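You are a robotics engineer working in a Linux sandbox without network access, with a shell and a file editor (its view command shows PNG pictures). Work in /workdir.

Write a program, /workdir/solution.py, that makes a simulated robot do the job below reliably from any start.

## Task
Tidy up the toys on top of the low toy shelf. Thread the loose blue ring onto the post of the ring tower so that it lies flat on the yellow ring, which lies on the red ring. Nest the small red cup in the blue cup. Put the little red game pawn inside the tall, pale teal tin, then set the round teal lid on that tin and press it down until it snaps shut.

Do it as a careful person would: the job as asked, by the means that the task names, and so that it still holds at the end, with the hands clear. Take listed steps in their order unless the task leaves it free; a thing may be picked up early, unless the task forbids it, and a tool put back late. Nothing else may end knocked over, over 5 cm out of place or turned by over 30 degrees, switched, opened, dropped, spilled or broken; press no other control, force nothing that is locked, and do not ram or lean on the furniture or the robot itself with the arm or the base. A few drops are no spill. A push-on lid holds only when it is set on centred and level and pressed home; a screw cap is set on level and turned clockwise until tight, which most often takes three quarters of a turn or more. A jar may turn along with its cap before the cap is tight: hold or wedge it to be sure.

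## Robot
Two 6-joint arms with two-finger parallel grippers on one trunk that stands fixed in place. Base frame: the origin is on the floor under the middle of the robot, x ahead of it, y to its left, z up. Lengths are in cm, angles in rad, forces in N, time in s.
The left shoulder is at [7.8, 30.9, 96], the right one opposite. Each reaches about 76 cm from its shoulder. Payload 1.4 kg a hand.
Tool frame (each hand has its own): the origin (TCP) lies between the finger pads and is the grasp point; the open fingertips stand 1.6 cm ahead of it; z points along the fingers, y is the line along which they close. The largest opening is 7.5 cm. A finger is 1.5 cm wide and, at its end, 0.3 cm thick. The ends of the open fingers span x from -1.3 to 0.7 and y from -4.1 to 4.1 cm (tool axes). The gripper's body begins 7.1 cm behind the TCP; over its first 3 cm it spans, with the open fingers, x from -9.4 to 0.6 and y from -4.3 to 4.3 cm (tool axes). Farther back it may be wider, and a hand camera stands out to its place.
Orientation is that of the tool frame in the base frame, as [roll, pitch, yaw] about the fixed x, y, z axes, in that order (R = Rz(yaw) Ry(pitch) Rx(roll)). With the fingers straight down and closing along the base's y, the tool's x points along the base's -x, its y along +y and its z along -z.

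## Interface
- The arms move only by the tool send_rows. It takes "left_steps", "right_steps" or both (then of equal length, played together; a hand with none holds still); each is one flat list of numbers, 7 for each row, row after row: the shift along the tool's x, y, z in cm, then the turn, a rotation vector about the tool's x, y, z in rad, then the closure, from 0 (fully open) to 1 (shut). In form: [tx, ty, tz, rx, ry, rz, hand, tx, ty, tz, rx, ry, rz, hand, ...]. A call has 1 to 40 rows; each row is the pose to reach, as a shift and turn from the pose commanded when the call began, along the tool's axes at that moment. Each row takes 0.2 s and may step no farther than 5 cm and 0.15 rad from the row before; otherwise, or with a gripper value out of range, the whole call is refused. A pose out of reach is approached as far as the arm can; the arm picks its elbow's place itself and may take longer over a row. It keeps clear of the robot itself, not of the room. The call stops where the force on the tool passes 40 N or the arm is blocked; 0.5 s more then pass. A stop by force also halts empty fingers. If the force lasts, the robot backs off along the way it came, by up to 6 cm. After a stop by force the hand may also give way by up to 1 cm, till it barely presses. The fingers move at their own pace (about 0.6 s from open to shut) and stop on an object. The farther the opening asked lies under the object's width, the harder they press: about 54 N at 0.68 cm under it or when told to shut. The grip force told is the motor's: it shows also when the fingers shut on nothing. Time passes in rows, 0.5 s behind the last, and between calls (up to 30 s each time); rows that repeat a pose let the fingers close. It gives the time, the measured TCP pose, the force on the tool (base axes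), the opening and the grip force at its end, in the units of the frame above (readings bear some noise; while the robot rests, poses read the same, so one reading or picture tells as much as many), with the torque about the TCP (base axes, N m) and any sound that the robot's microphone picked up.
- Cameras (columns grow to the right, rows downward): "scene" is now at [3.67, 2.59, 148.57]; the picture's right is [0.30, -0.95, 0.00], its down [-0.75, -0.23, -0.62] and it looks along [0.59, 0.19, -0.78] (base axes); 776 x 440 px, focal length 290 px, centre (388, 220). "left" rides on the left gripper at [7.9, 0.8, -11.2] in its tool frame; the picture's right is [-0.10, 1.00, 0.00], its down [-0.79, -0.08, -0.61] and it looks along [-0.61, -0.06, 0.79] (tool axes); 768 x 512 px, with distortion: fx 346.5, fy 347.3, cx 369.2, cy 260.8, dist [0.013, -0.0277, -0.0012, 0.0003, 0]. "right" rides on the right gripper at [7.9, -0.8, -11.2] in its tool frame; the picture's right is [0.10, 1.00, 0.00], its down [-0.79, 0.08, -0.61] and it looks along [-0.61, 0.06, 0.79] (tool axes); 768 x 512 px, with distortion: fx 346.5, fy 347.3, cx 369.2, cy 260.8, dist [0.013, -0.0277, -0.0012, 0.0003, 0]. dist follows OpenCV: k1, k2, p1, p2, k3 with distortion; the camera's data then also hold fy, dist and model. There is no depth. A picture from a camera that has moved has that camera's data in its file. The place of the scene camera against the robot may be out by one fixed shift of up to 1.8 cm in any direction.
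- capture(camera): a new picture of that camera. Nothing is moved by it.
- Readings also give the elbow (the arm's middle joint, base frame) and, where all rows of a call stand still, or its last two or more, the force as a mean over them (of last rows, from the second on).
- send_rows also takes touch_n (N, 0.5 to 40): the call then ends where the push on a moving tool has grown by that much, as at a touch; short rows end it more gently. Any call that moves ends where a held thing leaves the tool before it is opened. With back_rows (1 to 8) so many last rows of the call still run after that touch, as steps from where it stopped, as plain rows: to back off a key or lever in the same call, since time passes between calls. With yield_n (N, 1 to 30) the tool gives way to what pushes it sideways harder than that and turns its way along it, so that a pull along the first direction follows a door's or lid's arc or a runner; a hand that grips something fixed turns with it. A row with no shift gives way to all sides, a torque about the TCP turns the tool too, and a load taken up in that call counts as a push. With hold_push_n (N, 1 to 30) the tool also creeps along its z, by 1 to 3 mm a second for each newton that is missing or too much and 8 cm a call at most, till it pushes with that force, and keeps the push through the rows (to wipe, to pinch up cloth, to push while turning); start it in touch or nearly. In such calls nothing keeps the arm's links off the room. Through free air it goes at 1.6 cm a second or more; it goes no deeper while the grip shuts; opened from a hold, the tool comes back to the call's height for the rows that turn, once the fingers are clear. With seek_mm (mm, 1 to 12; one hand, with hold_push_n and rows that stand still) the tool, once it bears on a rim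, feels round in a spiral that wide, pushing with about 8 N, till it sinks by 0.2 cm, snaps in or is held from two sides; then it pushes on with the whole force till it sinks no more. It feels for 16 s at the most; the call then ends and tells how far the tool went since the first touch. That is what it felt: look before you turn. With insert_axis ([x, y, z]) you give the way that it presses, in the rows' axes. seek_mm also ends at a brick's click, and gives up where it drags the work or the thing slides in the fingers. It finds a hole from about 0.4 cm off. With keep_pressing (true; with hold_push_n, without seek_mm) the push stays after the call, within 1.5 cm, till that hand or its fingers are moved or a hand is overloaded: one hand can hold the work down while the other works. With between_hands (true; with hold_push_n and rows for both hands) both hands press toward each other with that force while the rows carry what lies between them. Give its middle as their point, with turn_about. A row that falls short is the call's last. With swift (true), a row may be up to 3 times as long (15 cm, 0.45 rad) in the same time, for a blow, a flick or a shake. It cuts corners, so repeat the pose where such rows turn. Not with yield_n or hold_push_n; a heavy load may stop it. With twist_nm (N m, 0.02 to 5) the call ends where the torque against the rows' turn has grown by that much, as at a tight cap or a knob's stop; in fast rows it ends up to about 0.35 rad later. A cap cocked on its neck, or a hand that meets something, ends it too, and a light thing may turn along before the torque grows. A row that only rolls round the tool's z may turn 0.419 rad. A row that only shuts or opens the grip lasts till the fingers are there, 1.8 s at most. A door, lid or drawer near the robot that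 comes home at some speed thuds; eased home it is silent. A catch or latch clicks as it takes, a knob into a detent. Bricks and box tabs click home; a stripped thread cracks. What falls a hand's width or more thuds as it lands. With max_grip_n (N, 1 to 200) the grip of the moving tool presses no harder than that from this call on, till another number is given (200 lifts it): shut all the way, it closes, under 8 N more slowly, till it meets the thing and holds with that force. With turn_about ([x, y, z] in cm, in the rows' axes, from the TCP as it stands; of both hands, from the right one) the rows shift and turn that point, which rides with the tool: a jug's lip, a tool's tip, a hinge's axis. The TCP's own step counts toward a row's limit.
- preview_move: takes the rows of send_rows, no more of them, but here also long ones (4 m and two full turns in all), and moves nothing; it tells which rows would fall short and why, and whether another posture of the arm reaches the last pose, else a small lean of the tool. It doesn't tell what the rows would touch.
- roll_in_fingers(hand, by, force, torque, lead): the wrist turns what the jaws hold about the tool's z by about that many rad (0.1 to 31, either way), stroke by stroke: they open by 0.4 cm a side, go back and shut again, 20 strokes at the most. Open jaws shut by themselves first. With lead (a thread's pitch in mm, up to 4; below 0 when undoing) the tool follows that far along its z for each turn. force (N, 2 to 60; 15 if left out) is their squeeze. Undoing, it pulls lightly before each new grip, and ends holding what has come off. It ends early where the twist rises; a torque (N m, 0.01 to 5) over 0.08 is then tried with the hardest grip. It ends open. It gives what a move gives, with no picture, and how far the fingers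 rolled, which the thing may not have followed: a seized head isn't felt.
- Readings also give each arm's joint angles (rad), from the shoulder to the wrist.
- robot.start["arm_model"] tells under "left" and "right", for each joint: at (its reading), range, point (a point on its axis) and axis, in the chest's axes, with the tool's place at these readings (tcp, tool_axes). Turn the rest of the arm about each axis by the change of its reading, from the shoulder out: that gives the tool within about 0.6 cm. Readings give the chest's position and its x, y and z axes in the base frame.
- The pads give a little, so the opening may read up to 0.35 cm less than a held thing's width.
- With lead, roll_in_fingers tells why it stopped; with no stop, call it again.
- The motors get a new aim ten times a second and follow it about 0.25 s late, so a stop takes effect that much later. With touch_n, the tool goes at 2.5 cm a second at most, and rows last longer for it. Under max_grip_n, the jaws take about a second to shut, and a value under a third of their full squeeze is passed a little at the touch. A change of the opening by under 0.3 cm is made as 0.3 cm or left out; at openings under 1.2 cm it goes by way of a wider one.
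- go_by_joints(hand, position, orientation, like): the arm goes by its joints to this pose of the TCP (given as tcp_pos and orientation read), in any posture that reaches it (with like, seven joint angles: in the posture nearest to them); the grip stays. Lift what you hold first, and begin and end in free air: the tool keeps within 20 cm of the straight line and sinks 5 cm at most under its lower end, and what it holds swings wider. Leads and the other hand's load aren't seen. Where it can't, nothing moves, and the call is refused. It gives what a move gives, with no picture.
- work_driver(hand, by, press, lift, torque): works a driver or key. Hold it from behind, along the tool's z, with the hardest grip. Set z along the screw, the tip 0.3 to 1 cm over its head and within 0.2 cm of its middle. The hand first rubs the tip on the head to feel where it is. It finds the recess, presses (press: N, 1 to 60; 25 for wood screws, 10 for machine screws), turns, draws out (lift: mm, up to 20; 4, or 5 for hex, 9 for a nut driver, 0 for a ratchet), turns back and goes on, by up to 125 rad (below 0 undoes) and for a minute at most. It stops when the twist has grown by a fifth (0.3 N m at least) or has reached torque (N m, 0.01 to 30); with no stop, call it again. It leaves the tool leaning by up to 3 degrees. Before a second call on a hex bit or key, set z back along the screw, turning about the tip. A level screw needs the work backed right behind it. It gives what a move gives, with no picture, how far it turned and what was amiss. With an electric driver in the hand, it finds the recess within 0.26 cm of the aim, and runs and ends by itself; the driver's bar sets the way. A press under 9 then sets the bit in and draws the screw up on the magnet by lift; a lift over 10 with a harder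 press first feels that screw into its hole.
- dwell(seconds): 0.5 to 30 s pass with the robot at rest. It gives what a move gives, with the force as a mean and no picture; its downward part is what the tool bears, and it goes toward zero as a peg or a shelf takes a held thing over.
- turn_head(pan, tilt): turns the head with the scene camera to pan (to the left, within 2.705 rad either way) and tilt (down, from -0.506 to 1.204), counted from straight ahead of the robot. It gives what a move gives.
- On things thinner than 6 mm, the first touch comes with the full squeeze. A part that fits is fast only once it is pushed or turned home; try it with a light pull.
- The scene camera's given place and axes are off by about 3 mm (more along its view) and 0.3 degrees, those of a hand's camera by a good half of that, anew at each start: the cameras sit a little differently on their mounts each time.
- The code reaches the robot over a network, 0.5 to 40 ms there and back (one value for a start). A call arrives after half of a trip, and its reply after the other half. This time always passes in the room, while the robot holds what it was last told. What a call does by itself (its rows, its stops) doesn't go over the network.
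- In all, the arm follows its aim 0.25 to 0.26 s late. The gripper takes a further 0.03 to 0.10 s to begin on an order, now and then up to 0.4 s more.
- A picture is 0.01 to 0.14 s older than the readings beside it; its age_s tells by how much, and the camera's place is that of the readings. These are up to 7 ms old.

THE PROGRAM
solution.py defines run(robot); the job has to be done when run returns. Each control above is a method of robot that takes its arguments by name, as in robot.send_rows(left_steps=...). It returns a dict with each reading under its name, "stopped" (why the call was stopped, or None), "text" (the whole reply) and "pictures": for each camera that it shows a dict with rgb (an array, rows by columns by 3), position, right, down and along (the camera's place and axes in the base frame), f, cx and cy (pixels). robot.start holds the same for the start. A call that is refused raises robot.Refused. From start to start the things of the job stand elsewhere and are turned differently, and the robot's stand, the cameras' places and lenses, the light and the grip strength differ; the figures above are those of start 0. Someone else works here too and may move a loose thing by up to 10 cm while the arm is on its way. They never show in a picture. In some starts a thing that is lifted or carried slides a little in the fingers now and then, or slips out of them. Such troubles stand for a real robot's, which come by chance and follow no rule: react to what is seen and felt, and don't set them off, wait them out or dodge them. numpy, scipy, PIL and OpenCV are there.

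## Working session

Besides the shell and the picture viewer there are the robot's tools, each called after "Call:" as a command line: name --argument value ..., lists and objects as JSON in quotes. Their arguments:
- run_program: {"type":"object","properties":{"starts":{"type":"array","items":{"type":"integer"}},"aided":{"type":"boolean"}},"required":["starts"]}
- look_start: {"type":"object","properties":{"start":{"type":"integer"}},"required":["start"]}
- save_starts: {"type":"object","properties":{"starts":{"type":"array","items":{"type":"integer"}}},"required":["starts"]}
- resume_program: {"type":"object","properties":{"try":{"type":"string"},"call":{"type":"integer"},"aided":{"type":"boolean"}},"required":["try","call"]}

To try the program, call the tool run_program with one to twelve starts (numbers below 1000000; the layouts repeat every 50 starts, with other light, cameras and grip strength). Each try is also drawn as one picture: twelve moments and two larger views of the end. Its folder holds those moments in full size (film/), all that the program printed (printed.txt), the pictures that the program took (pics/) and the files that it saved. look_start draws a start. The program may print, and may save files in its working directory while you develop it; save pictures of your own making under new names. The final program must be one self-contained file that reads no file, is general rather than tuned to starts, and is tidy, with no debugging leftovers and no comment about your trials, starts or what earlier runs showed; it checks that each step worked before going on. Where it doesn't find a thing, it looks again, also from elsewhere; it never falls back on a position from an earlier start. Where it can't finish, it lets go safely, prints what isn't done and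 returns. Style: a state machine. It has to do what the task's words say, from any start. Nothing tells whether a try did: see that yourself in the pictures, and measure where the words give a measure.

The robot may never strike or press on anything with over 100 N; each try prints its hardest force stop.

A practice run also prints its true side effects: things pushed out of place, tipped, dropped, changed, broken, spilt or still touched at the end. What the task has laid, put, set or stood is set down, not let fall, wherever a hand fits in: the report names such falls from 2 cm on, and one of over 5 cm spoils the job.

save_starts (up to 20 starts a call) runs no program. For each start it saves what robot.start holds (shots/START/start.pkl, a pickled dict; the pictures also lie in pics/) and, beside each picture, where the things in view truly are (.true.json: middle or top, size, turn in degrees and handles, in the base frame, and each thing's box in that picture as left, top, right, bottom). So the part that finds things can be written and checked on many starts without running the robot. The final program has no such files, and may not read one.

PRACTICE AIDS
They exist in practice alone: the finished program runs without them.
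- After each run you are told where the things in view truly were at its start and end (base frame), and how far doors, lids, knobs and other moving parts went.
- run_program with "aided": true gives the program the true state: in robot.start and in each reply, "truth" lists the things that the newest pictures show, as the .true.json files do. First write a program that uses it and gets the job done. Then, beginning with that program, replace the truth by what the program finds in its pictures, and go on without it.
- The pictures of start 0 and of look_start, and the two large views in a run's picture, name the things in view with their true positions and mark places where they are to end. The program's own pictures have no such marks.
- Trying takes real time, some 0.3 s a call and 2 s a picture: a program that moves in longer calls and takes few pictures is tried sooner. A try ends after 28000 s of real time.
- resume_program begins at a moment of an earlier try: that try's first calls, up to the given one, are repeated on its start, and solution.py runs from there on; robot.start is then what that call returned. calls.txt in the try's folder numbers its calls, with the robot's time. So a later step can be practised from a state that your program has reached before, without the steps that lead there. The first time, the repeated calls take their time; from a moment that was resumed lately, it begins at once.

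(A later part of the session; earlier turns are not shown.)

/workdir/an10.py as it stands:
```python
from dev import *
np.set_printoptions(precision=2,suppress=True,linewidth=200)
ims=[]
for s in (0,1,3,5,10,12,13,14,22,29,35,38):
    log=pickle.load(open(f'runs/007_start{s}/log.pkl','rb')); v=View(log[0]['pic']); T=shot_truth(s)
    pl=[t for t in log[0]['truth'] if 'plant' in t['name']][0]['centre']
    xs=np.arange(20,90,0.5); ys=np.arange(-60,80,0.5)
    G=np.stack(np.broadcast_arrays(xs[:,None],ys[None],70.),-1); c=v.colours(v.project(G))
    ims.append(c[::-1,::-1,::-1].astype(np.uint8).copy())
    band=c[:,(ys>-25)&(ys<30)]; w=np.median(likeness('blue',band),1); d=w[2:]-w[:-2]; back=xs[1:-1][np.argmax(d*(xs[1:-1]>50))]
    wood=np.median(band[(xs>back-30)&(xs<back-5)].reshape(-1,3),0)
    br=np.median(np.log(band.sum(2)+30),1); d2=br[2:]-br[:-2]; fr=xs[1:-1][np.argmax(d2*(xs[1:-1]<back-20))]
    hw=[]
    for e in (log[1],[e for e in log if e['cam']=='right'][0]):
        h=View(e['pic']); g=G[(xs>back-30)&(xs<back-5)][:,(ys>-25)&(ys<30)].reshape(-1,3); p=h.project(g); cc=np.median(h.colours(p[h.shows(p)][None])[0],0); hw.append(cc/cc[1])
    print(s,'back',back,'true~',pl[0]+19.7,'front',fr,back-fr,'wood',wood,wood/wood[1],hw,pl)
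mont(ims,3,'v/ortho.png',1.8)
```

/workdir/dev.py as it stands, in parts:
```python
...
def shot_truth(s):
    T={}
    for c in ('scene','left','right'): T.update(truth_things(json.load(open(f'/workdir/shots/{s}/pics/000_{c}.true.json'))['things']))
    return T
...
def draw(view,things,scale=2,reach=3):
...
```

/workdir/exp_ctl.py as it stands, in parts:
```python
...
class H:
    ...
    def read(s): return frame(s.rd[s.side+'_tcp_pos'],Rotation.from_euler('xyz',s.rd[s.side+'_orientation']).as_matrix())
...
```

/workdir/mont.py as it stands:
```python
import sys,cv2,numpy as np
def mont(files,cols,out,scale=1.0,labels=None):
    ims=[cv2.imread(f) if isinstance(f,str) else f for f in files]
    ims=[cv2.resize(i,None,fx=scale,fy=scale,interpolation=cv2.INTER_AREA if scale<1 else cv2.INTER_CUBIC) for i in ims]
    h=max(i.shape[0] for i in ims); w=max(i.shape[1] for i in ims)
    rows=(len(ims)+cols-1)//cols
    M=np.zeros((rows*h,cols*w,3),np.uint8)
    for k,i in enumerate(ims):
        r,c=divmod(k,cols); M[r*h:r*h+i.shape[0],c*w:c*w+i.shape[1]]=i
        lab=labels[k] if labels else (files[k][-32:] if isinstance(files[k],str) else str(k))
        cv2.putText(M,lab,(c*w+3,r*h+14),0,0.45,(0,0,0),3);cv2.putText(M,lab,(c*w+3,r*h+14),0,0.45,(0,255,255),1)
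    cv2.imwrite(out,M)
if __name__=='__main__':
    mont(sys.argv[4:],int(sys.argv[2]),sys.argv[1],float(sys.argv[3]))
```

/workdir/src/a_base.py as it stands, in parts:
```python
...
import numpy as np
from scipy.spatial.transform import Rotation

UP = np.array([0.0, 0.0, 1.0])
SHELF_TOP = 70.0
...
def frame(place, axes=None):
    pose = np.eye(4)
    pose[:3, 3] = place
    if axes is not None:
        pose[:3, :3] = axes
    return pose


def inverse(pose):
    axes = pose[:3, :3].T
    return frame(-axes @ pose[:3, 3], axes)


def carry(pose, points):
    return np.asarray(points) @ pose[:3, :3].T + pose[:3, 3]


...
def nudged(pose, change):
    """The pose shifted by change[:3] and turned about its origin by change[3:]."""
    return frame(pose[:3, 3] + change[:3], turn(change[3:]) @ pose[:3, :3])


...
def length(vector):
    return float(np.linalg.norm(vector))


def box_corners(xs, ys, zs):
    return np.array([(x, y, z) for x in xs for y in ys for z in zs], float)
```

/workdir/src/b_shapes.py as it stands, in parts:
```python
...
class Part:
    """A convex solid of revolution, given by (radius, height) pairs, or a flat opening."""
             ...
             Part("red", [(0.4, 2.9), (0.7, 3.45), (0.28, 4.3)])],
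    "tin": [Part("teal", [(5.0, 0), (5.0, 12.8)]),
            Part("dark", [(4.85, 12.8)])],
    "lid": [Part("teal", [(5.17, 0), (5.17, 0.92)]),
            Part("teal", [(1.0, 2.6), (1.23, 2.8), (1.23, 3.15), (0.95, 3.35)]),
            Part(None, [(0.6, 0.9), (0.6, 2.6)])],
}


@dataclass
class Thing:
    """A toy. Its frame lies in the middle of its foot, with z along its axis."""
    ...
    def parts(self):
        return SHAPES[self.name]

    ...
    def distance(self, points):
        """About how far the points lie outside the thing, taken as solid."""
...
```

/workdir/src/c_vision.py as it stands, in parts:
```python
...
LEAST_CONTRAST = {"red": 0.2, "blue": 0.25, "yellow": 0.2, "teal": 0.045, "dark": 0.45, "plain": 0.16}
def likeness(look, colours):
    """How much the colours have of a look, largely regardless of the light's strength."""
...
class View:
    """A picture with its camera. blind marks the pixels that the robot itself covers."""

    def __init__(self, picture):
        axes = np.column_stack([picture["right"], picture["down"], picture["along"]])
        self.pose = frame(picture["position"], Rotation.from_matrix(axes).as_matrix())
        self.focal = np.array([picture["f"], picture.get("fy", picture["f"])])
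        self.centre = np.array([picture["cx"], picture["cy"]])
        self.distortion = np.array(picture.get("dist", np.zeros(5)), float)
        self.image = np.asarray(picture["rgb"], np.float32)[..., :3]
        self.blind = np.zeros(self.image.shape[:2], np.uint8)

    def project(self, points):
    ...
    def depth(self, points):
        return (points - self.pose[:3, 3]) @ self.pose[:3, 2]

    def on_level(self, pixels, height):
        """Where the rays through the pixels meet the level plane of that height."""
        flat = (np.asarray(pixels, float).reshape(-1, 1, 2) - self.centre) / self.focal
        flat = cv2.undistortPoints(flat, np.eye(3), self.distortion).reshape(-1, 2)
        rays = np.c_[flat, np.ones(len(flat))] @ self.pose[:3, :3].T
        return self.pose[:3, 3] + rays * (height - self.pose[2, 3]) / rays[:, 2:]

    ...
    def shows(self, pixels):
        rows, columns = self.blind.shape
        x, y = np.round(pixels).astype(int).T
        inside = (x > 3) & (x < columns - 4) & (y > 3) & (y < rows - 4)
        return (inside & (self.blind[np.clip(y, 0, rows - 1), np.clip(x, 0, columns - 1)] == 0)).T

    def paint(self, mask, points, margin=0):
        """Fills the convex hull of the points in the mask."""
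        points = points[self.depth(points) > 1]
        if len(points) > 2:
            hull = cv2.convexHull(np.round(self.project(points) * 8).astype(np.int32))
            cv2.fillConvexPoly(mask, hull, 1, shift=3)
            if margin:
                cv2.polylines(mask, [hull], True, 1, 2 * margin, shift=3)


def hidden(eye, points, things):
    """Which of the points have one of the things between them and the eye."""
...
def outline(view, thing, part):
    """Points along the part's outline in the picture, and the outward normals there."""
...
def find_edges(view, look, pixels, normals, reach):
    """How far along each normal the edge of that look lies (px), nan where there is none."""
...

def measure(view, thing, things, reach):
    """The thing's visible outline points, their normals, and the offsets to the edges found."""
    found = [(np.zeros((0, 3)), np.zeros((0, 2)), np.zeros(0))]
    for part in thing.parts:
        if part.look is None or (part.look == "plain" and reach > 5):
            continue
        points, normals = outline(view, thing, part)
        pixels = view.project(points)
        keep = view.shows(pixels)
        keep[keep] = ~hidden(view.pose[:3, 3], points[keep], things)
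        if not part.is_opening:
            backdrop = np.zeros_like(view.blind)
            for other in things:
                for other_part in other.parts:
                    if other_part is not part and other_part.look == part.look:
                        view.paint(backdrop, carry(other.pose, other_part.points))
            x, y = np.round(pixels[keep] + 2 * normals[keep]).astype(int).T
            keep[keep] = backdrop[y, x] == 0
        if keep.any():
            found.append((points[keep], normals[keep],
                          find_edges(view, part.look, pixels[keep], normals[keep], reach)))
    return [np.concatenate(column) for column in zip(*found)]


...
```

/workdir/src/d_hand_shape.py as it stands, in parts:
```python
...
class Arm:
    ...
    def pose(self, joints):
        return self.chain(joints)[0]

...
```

```bash
cd /workdir; sed -i "s/for t in log\[0\]\['truth'\] if 'plant'/for e in log for t in e['truth'] if 'plant'/" an10.py; python an10.py
```

```text
0 back 75.0 true~ 75.0 front 42.5 32.5 wood [128.38 111.73  74.6 ] [1.15 1.   0.67] [array([1.12, 1.  , 0.68], dtype=float32), array([1.15, 1.  , 0.64], dtype=float32)] [55.3, 49.8, 85.2]
1 back 70.0 true~ 70.0 front 22.0 48.0 wood [96.   81.29 46.79] [1.18 1.   0.58] [array([1.21, 1.  , 0.61], dtype=float32), array([1.12, 1.  , 0.58], dtype=float32)] [50.3, 49.8, 85.2]
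3 back 70.0 true~ 70.0 front 20.5 49.5 wood [90.03 84.44 53.37] [1.07 1.   0.63] [array([1.13, 1.  , 0.66], dtype=float32), array([1.08, 1.  , 0.65], dtype=float32)] [50.3, 54.8, 85.2]
5 back 74.5 true~ 75.0 front 25.0 49.5 wood [85.51 85.79 57.66] [1.   1.   0.67] [array([1.1 , 1.  , 0.64], dtype=float32), array([1.2 , 1.  , 0.59], dtype=float32)] [55.3, 54.8, 85.2]
10 back 75.5 true~ 75.0 front 25.0 50.5 wood [88.87 71.15 35.81] [1.25 1.   0.5 ] [array([1.27, 1.  , 0.51], dtype=float32), array([1.22, 1.  , 0.49], dtype=float32)] [55.3, 54.8, 85.2]
12 back 69.5 true~ 70.0 front 22.5 47.0 wood [108.5   92.59  63.18] [1.17 1.   0.68] [array([1.14, 1.  , 0.73], dtype=float32), array([1.16, 1.  , 0.72], dtype=float32)] [50.3, 59.8, 85.2]
13 back 65.5 true~ 65.0 front 21.0 44.5 wood [108.68  88.88  49.44] [1.22 1.   0.56] [array([1.18, 1.  , 0.59], dtype=float32), array([1.22, 1.  , 0.56], dtype=float32)] [45.3, 49.8, 85.2]
14 back 74.5 true~ 75.0 front 42.5 32.0 wood [136.07 110.78  65.48] [1.23 1.   0.59] [array([1.25, 1.  , 0.57], dtype=float32), array([1.21, 1.  , 0.59], dtype=float32)] [55.3, 49.8, 85.2]
22 back 64.5 true~ 65.0 front 33.0 31.5 wood [114.08  92.32  51.57] [1.24 1.   0.56] [array([1.26, 1.  , 0.62], dtype=float32), array([1.2 , 1.  , 0.58], dtype=float32)] [45.3, 59.8, 85.2]
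29 back 75.5 true~ 75.0 front 20.5 55.0 wood [139.25 112.13  67.56] [1.24 1.   0.6 ] [array([1.22, 1.  , 0.6 ], dtype=float32), array([1.21, 1.  , 0.61], dtype=float32)] [55.3, 54.8, 85.2]
35 back 74.5 true~ 75.0 front 42.5 32.0 wood [100.62  84.52  51.19] [1.19 1.   0.61] [array([1.25, 1.  , 0.62], dtype=float32), array([1.16, 1.  , 0.63], dtype=float32)] [55.3, 49.8, 85.2]
38 back 70.5 true~ 70.0 front 22.5 48.0 wood [104.97  87.58  52.4 ] [1.2 1.  0.6] [array([1.3 , 1.  , 0.63], dtype=float32), array([1.34, 1.  , 0.59], dtype=float32)] [50.3, 54.8, 85.2]
```

View /workdir/v/ortho.png

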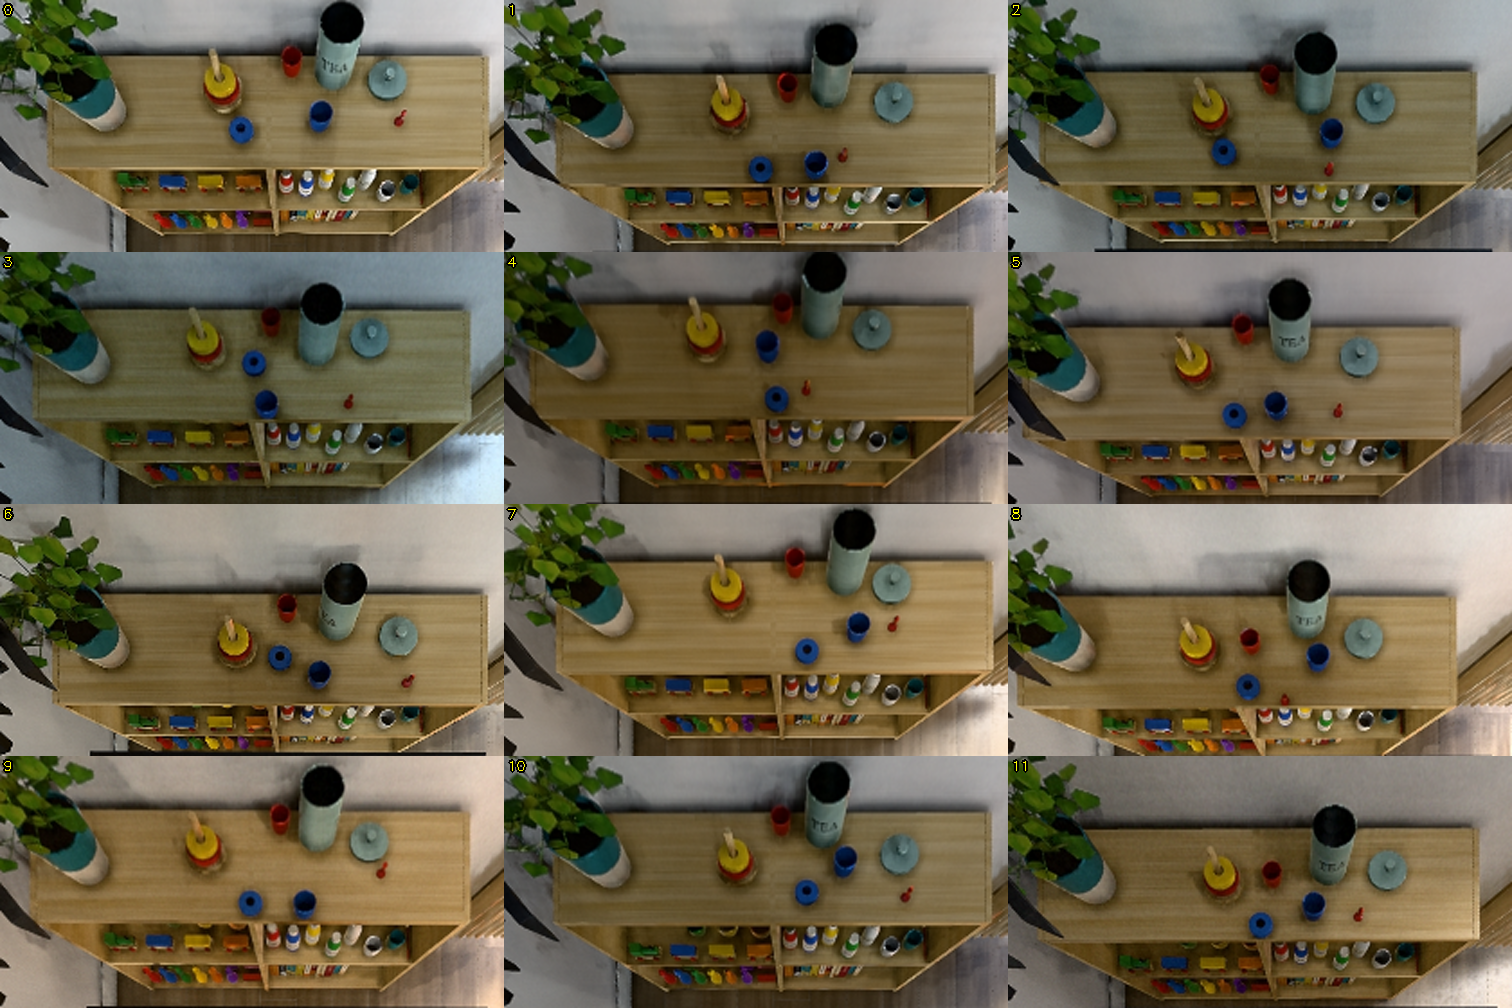

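```bash
cd /workdir; python - <<'E'
import re
p='src/c_vision.py'; s=open(p).read()
s=s.replace('''    def __init__(self, picture):
        axes''','''    def __init__(self, picture):
        axes''')
s=s.replace('''    def paint(self, mask, points, margin=0):
        """Fills the convex hull of the points in the mask."""
        points = points[self.depth(points) > 1]
        if len(points) > 2:
            hull = cv2.convexHull(np.round(self.project(points) * 8).astype(np.int32))
            cv2.fillConvexPoly(mask, hull, 1, shift=3)
            if margin:
                cv2.polylines(mask, [hull], True, 1, 2 * margin, shift=3)
''','''    def paint(self, mask, points, margin=0, value=1):
        """Fills the convex hull of the points in the mask."""
        points = points[self.depth(points) > 1]
        if len(points) > 2:
            hull = cv2.convexHull(np.round(self.project(points) * 8).astype(np.int32))
            cv2.fillConvexPoly(mask, hull, value, shift=3)
            if margin:
                cv2.polylines(mask, [hull], True, value, 2 * margin, shift=3)
''')
old=s[s.index('def measure('):]
new='''def backdrop(view, part, things):
    """A mask of where other parts of the same colour show, against which the part has no edge."""
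    mask = np.zeros_like(view.blind)
    for thing in sorted(things, key=lambda thing: -view.depth(thing.place)):
        for other in thing.parts:
            if other is not part and other.look == part.look:
                view.paint(mask, carry(thing.pose, other.points))
            elif other.is_opening and thing.parts[0].look == part.look:
                view.paint(mask, carry(thing.pose, other.points), value=0)
    return mask


def measure(view, thing, things, reach):
    """The thing's visible outline points, their normals, and the offsets to the edges found."""
    found = [(np.zeros((0, 3)), np.zeros((0, 2)), np.zeros(0))]
    for part in thing.parts:
        if part.look is None or (part.look == "plain" and reach > 5):
            continue
        points, normals = outline(view, thing, part)
        pixels = view.project(points)
        keep = view.shows(pixels)
        keep[keep] = ~hidden(view.pose[:3, 3], points[keep], things)
        if not part.is_opening and keep.any():
            x, y = np.round(pixels[keep] + 2 * normals[keep]).astype(int).T
            keep[keep] = backdrop(view, part, things)[y, x] == 0
        if keep.any():
            found.append((points[keep], normals[keep],
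                          find_edges(view, part.look, pixels[keep], normals[keep], reach)))
    return [np.concatenate(column) for column in zip(*found)]


@dataclass
class Match:
    """How many outline points of a thing should show, and how many lie on an edge."""
    expected: int = 0
    confirmed: float = 0.0

    @property
    def share(self):
        return self.confirmed / max(self.expected, 1)


@dataclass
class Fit:
    """The matches by name, the change of the camera's pose, and the doubt left about that."""
    matches: dict
    change: np.ndarray
    doubt: np.ndarray

    @property
    def confirmed(self):
        return sum(match.confirmed for match in self.matches.values())


def pixel_slopes(view, points, normals):
    """How fast each point's pixel moves along its normal as the point moves in space."""
    local = carry(inverse(view.pose), points)
    along = normals * view.focal / local[:, 2:]
    return np.c_[along, -(along * local[:, :2]).sum(axis=1) / local[:, 2]] @ view.pose[:3, :3].T


def robust_step(rows, misses, prior, total, reach):
    """One least-squares step that passes over stray edges, and the information behind it."""
    step = np.zeros(len(prior))
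    for scale in np.geomspace(reach, max(reach / 6, 0.7), 5):
        weights = 1 / (1 + ((misses - rows @ step) / scale) ** 2) ** 2 / max(scale, 1.2) ** 2
        information = (rows.T * weights) @ rows + prior
        step = np.linalg.solve(information, rows.T @ (weights * misses) - prior @ total)
    return step, information


def fit_view(view, things, doubts, reaches, camera_doubt=None, pivot=(0, 0, 0), held=None):
    """Moves the camera and the things till their outlines lie on the picture's edges.

    doubts gives for each thing to be fitted the covariance of its pose, and camera_doubt that
    of the camera, which turns about the pivot. The held thing rides with the camera.
    """
    fitted = [thing for thing in things if thing.name in doubts]
    camera_doubt = 1e-10 * np.eye(6) if camera_doubt is None else camera_doubt
    prior = np.linalg.inv(block_diag(camera_doubt, *[doubts[thing.name] for thing in fitted]))
    total, pivot, matches = np.zeros(len(prior)), frame(pivot), {}
    for reach in reaches:
        rows, misses, owners, slack = [np.zeros((0, len(prior)))], [np.zeros(0)], [], []
        for k, thing in enumerate(fitted):
            points, normals, offsets = measure(view, thing, things, reach)
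            matches[thing.name] = Match(len(points))
            seen = np.isfinite(offsets)
            points, slopes = points[seen], pixel_slopes(view, points[seen], normals[seen])
            row = np.zeros((len(points), len(prior)))
            row[:, 6 * k + 6:6 * k + 12] = np.c_[slopes, np.cross(points - thing.place, slopes)]
            if thing is not held:
                row[:, :6] = -np.c_[slopes, np.cross(points - pivot[:3, 3], slopes)]
            rows.append(row)
            misses.append(offsets[seen])
            owners += [thing.name] * len(points)
            slack.extend(np.hypot(0.8, 0.07 * np.linalg.norm(slopes, axis=1)))
        rows, misses = np.vstack(rows), np.concatenate(misses)
        step, information = robust_step(rows, misses, prior, total, reach)
        for name, miss in zip(owners, (misses - rows @ step) / slack):
            matches[name].confirmed += np.exp(-miss ** 2 / 2)
        total += step
        for k, thing in enumerate(fitted):
            thing.pose = nudged(thing.pose, step[6 * k + 6:6 * k + 12])
        motion = nudged(pivot, step[:6]) @ inverse(pivot)
        view.pose, pivot = motion @ view.pose, frame(carry(motion, pivot[:3, 3]))
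        if held is not None:
            held.pose = motion @ held.pose
    return Fit(matches, total[:6], np.linalg.inv(information)[:6, :6])
'''
s=s.replace(old,new); open(p,'w').write(s)
p='src/a_base.py'; s=open(p).read()
s=s.replace("from scipy.spatial","from scipy.linalg import block_diag\nfrom scipy.spatial")
s=s.replace('''def box_corners(''','''def spread(aside, up, lean, about):
    """The covariance of a pose that is in doubt by these amounts."""
    return np.diag(np.array([aside, aside, up, lean, lean, about]) ** 2)


def box_corners(''')
open(p,'w').write(s)
p='src/b_shapes.py'; s=open(p).read()
s=s.replace('''            Part(None, [(0.6, 0.9), (0.6, 2.6)])],
}''','''            Part(None, [(0.6, 0.9), (0.6, 2.6)])],
    "plant": [Part(None, [(10.0, 0), (18.0, 12.0), (18.0, 32.0)])],
}
TOYS = ("tower", "tin", "lid", "blue cup", "ring", "red cup", "pawn")''')
open(p,'w').write(s)
E
git init -q 2>/dev/null; mv src/d_hand_shape.py src/e_hand_shape.py
cat > src/d_shelf.py <<'E'


# ----------------------------------------------------------------------------- the shelf

SHELF_DEPTH = 31.0
WOOD = np.array([1.19, 1.0, 0.6])
ON_SHELF = spread(1.5, 0.01, 0.001, 0.001)


def level_grid(xs, ys):
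    return np.stack(np.broadcast_arrays(xs[:, None], ys[None], SHELF_TOP), axis=-1)


class Shelf:
    """The shelf's top, which reaches from front to the wall at back, and the things on it."""

    def __init__(self, view):
        xs = np.arange(45, 95, 0.5)
        colours = view.colours(view.project(level_grid(xs, np.arange(-25.0, 30.0))))
        greyness = np.median(likeness("blue", colours), axis=1)
        self.back = xs[1:-1][np.argmax(greyness[2:] - greyness[:-2])]
        self.front = self.back - SHELF_DEPTH
        self.things = {}
        self.gains = {}

    def balance(self, view, camera):
        """Takes the camera's colour cast out of the view, as judged by the shelf's wood."""
        if camera not in self.gains:
            grid = level_grid(np.arange(self.front + 5, self.back - 5), np.arange(-25.0, 30.0))
            pixels = view.project(grid.reshape(-1, 3))
            wood = np.median(view.colours(pixels[None])[0][view.shows(pixels)], axis=0)
            self.gains[camera] = np.clip(WOOD * wood[1] / wood, 0.7, 1.4).astype(np.float32)
        view.image = view.image * self.gains[camera]

    def find_plant(self, view):
        """Marks the room that the pot plant's leaves take."""
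        red, green, blue = np.moveaxis(view.image, 2, 0)
        leaves = ((green > 1.08 * red) & (green > 1.5 * blue) & (green > 25)).astype(np.uint8)
        count, labels, stats, _ = cv2.connectedComponentsWithStats(cv2.dilate(leaves, np.ones((9, 9))))
        for label in sorted(range(1, count), key=lambda label: -stats[label, cv2.CC_STAT_AREA]):
            points = view.on_level(np.argwhere((labels == label) & (leaves > 0))[:, ::-1], SHELF_TOP + 22)
            x, y = np.median(points[:, 0]), np.percentile(points[:, 1], 1) + 16
            if len(points) > 400 and self.front < x < self.back:
                self.things["plant"] = Thing("plant", frame([x, y, SHELF_TOP]))
                return

    def likely_places(self, view, thing, count):
        """The places where a patch of the thing's colour and size stands out most."""
        part = thing.parts[0]
        grid = level_grid(np.arange(self.front - 1, self.back, 0.7), np.arange(-50, 45, 0.7))
        places = grid.reshape(-1, 3)
        for other in self.things.values():
            if other.name != "plant":
                places = places[other.distance(places + 0.3 * UP) > 0.6 * part.radii.min()]
        low, high = (0, thing.height) if thing.name == "pawn" else part.heights[[0, -1]]
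        middles = places + UP * (low + high) / 2
        rays = middles - view.pose[:3, 3]
        rays /= np.linalg.norm(rays, axis=1)[:, None]
        steep, flat = -rays[:, 2:], np.linalg.norm(rays[:, :2], axis=1)[:, None] + 1e-6
        right = np.cross(rays, UP) / flat
        up = np.cross(right, rays) * (part.radii.max() * steep + (high - low) / 2 * flat)
        angles = np.linspace(0, 2 * np.pi, 10, endpoint=False)[:, None]
        rim = right[:, None] * part.radii.max() * np.cos(angles) + up[:, None] * np.sin(angles)
        inner, outer = (view.project(middles[:, None] + size * rim) for size in (0.55, 1.4))
        contrast = likeness(part.look, view.colours(inner)) - likeness(part.look, view.colours(outer))
        merit = (contrast * view.shows(inner)).mean(axis=1)
        found = []
        while len(found) < count and merit.max() > 0.3 * LEAST_CONTRAST[part.look]:
            found.append(places[np.argmax(merit)])
            merit[np.linalg.norm(places - found[-1], axis=1) < part.radii.max() + 1] = 0
        return found

    def candidates(self, view, name):
        """Things of that name fitted to the view, each with the share of its outline that shows."""
        for place in self.likely_places(view, Thing(name, np.eye(4)), 4):
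            thing = Thing(name, frame(place))
            scale = view.focal[0] / view.depth(place)
            reaches = [max(3, round(scale * reach)) for reach in (1.6, 1.0, 0.6, 0.3, 0, 0)]
            fit = fit_view(view, [thing, *self.things.values()], {name: ON_SHELF}, reaches)
            match = fit.matches[name]
            yield match.confirmed / max(match.expected, 25), thing

    def search(self, view, names):
        """Finds those things in the view, the surest first."""
        for name in names:
            self.things.pop(name, None)
        for _ in range(2):
            found = [candidate for name in names if name not in self.things
                     for candidate in self.candidates(view, name)]
            for share, thing in sorted(found, key=lambda candidate: -candidate[0]):
                foot = thing.place + 0.3 * UP
                room = min((other.distance(foot) for other in self.things.values()), default=np.inf)
                if share > 0.45 and thing.name not in self.things and room > 0.5 * thing.radius:
                    self.things[thing.name] = thing
E
cat > t_find.py <<'E'
from dev import *
import time
np.set_printoptions(precision=1,suppress=True,linewidth=200)
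for s in (0,1,3,5,10,12,13,14,22,29,35,38):
    log=pickle.load(open(f'runs/007_start{s}/log.pkl','rb')); v=View(log[0]['pic']); T=shot_truth(s)
    pl=[t for e in log for t in e['truth'] if 'plant' in t['name']][0]['centre']
    t0=time.time(); sh=Shelf(v); sh.balance(v,'scene'); sh.find_plant(v)
    o=[]
    for n in TOYS:
        c=[(sc,length(t.place-T[n])<2.5) for sc,t in sh.candidates(v,n)]
        o.append('%s %.2f/%.2f'%(n,max([a for a,b in c if b],default=0),max([a for a,b in c if not b],default=0)))
    t0=time.time(); sh.search(v,TOYS)
    print(s,' | '.join(o),'t=%.1f'%(time.time()-t0)); print('    plant',(sh.things['plant'].place-pl)[:2] if 'plant' in sh.things else None,[ (sh.things[n].place-T[n])[:2].round(1).tolist() if n in sh.things else None for n in TOYS])
E
python t_find.py
```

```text
Traceback (most recent call last):
  File "/workdir/t_find.py", line 10, in <module>
    c=[(sc,length(t.place-T[n])<2.5) for sc,t in sh.candidates(v,n)]
                          ~^^^
KeyError: 'lid'
```

```bash
cd /workdir; sed -i "s/T=shot_truth(s)$/T=shot_truth(s); [T.update({k:x for k,x in truth_things(e['truth']).items() if k not in T}) for e in log]/" t_find.py; python t_find.py
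```

```text
0 tower 0.73/0.29 | tin 0.00/0.11 | lid 0.76/0.20 | blue cup 0.59/0.45 | ring 0.98/0.45 | red cup 0.54/0.14 | pawn 0.83/0.35 t=0.4
    plant [4.  1.8] [[0.9, 0.5], None, [1.3, -0.7], [0.7, -0.1], [0.7, 0.3], [1.1, 0.0], [0.7, -0.5]]
1 tower 0.77/0.22 | tin 0.00/0.13 | lid 0.80/0.53 | blue cup 0.62/0.61 | ring 0.93/0.40 | red cup 0.47/0.18 | pawn 0.90/0.31 t=0.3
    plant [4.1 0.9] [[1.1, -0.2], None, [1.3, -1.3], [0.6, -0.7], [0.7, -0.4], [1.6, -0.3], [0.8, -0.9]]
3 tower 0.82/0.27 | tin 0.81/0.14 | lid 0.84/0.54 | blue cup 0.77/0.55 | ring 0.98/0.40 | red cup 0.53/0.16 | pawn 0.90/0.29 t=0.3
    plant [4.7 1.6] [[1.4, 0.7], [1.7, 0.3], [2.0, -0.2], [1.4, 0.2], [1.3, 0.7], [2.1, 0.6], [1.2, 0.2]]
5 tower 0.77/0.29 | tin 0.21/0.12 | lid 0.66/0.48 | blue cup 0.61/0.45 | ring 0.92/0.39 | red cup 0.52/0.18 | pawn 0.91/0.34 t=0.3
    plant [4.1 0.9] [[0.6, 0.1], None, [0.7, -0.7], [0.3, -0.0], [0.5, -0.0], [0.7, -0.1], [0.2, -0.4]]
10 tower 0.73/0.25 | tin 0.00/0.19 | lid 0.72/0.25 | blue cup 0.63/0.47 | ring 0.94/0.50 | red cup 0.56/0.17 | pawn 0.76/0.31 t=0.3
    plant [5.8 2.4] [[1.7, 1.1], None, [2.1, -0.5], [1.6, 0.6], [1.2, 0.5], [1.9, 0.3], [1.2, 0.4]]
12 tower 0.72/0.24 | tin 0.19/0.11 | lid 0.70/0.23 | blue cup 0.54/0.48 | ring 0.97/0.38 | red cup 0.56/0.15 | pawn 0.92/0.27 t=0.3
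    plant [4.3 0.8] [[0.6, 0.2], [1.0, -0.2], [1.0, -0.7], [0.5, -0.2], [0.4, -0.0], [0.7, -0.2], [0.5, -0.5]]
13 tower 0.81/0.15 | tin 0.00/0.18 | lid 0.76/0.14 | blue cup 0.74/0.52 | ring 0.95/0.36 | red cup 0.50/0.11 | pawn 0.93/0.40 t=0.3
    plant [4.5 0.7] [[1.5, -0.0], None, [1.6, -0.7], [1.3, -0.2], [1.5, -0.2], [1.6, -0.2], [1.2, -0.5]]
14 tower 0.73/0.16 | tin 0.60/0.11 | lid 0.76/0.54 | blue cup 0.67/0.53 | ring 0.97/0.30 | red cup 0.54/0.15 | pawn 0.92/0.33 t=0.3
    plant [3.2 1.1] [[0.5, 0.0], [0.9, -0.4], [1.3, -0.9], [0.5, -0.4], [0.4, -0.3], [0.6, -0.2], [0.5, -0.6]]
22 tower 0.73/0.18 | tin 0.00/0.11 | lid 0.86/0.62 | blue cup 0.65/0.64 | ring 0.96/0.34 | red cup 0.53/0.24 | pawn 0.88/0.30 t=0.3
    plant [4.2 2. ] [[0.8, 1.2], None, [1.2, 0.3], [0.7, 0.6], [0.6, 1.0], [0.7, 0.9], [0.4, 0.8]]
29 tower 0.72/0.23 | tin 0.66/0.14 | lid 0.73/0.24 | blue cup 0.64/0.51 | ring 0.94/0.34 | red cup 0.48/0.10 | pawn 0.92/0.33 t=0.3
    plant [5.2 1.4] [[1.3, 0.2], [1.5, -0.4], [1.7, -0.8], [0.9, -0.2], [1.0, 0.1], [1.3, -0.2], [1.1, -0.6]]
35 tower 0.77/0.25 | tin 0.76/0.18 | lid 0.81/0.13 | blue cup 0.60/0.45 | ring 0.96/0.32 | red cup 0.56/0.14 | pawn 0.87/0.35 t=0.3
    plant [3.5 1.5] [[0.7, 0.3], [1.1, -0.0], [1.2, -0.6], [0.7, -0.1], [0.6, 0.0], [0.9, 0.1], [0.6, -0.3]]
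38 tower 0.75/0.19 | tin 0.79/0.12 | lid 0.83/0.24 | blue cup 0.61/0.60 | ring 0.94/0.33 | red cup 0.53/0.17 | pawn 0.84/0.28 t=0.3
    plant [5.  1.5] [[1.1, 0.5], [1.5, -0.2], [1.8, -0.9], [1.0, -0.1], [0.9, 0.2], [1.1, 0.2], [1.0, -0.4]]
```

```bash
cd /workdir; python - <<'E'
p='src/b_shapes.py'; s=open(p).read()
s=s.replace('''    "tin": [Part("teal", [(5.0, 0), (5.0, 12.8)]),
            Part("dark", [(4.85, 12.8)])],''','''    "tin": [Part("dark", [(4.85, 12.8)]),
            Part("teal", [(5.0, 0), (5.0, 12.8)])],''')
open(p,'w').write(s)
p='src/c_vision.py'; s=open(p).read()
s=s.replace('''        for other in thing.parts:
            if other is not part and other.look == part.look:
                view.paint(mask, carry(thing.pose, other.points))
            elif other.is_opening and thing.parts[0].look == part.look:
                view.paint(mask, carry(thing.pose, other.points), value=0)
''','''        alike = [other for other in thing.parts if other is not part and other.look == part.look]
        for other in alike:
            view.paint(mask, carry(thing.pose, other.points))
        for other in thing.parts:
            if alike and other.is_opening:
                view.paint(mask, carry(thing.pose, other.points), value=0)
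''')
open(p,'w').write(s)
E
cat > t_draw.py <<'E'
from dev import *
ims=[]
for s in (1,5,13,22):
    log=pickle.load(open(f'runs/007_start{s}/log.pkl','rb')); v=View(log[0]['pic'])
    sh=Shelf(v); sh.balance(v,'scene'); sh.search(v,TOYS)
    im=draw(v,list(sh.things.values()),scale=8)
    for n in ('red cup','blue cup','ring','pawn','lid'):
        t=sh.things[n]; x,y=(v.project(t.place+UP*t.height/2)*8).astype(int); ims.append(im[y-140:y+140,x-150:x+150].copy())
mont(ims,5,'v/a.png',1)
E
python t_draw.py; python t_find.py | grep tower
```

```text
0 tower 0.73/0.29 | tin 0.76/0.12 | lid 0.76/0.20 | blue cup 0.59/0.45 | ring 0.98/0.45 | red cup 0.54/0.14 | pawn 0.83/0.35 t=0.3
1 tower 0.77/0.22 | tin 0.65/0.19 | lid 0.80/0.53 | blue cup 0.62/0.61 | ring 0.93/0.40 | red cup 0.47/0.18 | pawn 0.90/0.31 t=0.3
3 tower 0.82/0.27 | tin 0.81/0.14 | lid 0.84/0.54 | blue cup 0.77/0.55 | ring 0.98/0.40 | red cup 0.53/0.16 | pawn 0.90/0.29 t=0.3
5 tower 0.77/0.29 | tin 0.81/0.16 | lid 0.66/0.48 | blue cup 0.61/0.45 | ring 0.92/0.39 | red cup 0.52/0.18 | pawn 0.91/0.34 t=0.3
10 tower 0.73/0.25 | tin 0.60/0.13 | lid 0.72/0.25 | blue cup 0.63/0.47 | ring 0.94/0.50 | red cup 0.56/0.17 | pawn 0.76/0.31 t=0.3
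12 tower 0.72/0.24 | tin 0.73/0.19 | lid 0.70/0.23 | blue cup 0.54/0.48 | ring 0.97/0.38 | red cup 0.56/0.15 | pawn 0.92/0.27 t=0.3
13 tower 0.81/0.15 | tin 0.75/0.18 | lid 0.76/0.14 | blue cup 0.74/0.52 | ring 0.95/0.36 | red cup 0.50/0.11 | pawn 0.93/0.40 t=0.3
14 tower 0.73/0.16 | tin 0.59/0.11 | lid 0.76/0.54 | blue cup 0.67/0.53 | ring 0.97/0.30 | red cup 0.54/0.15 | pawn 0.92/0.33 t=0.3
22 tower 0.73/0.18 | tin 0.67/0.13 | lid 0.86/0.62 | blue cup 0.65/0.64 | ring 0.96/0.34 | red cup 0.53/0.24 | pawn 0.88/0.30 t=0.3
29 tower 0.72/0.23 | tin 0.66/0.15 | lid 0.73/0.24 | blue cup 0.64/0.51 | ring 0.94/0.34 | red cup 0.48/0.10 | pawn 0.92/0.33 t=0.3
35 tower 0.77/0.25 | tin 0.71/0.16 | lid 0.81/0.13 | blue cup 0.60/0.45 | ring 0.96/0.32 | red cup 0.56/0.14 | pawn 0.87/0.35 t=0.3
38 tower 0.75/0.19 | tin 0.79/0.14 | lid 0.83/0.24 | blue cup 0.61/0.60 | ring 0.94/0.33 | red cup 0.53/0.17 | pawn 0.84/0.28 t=0.3
```

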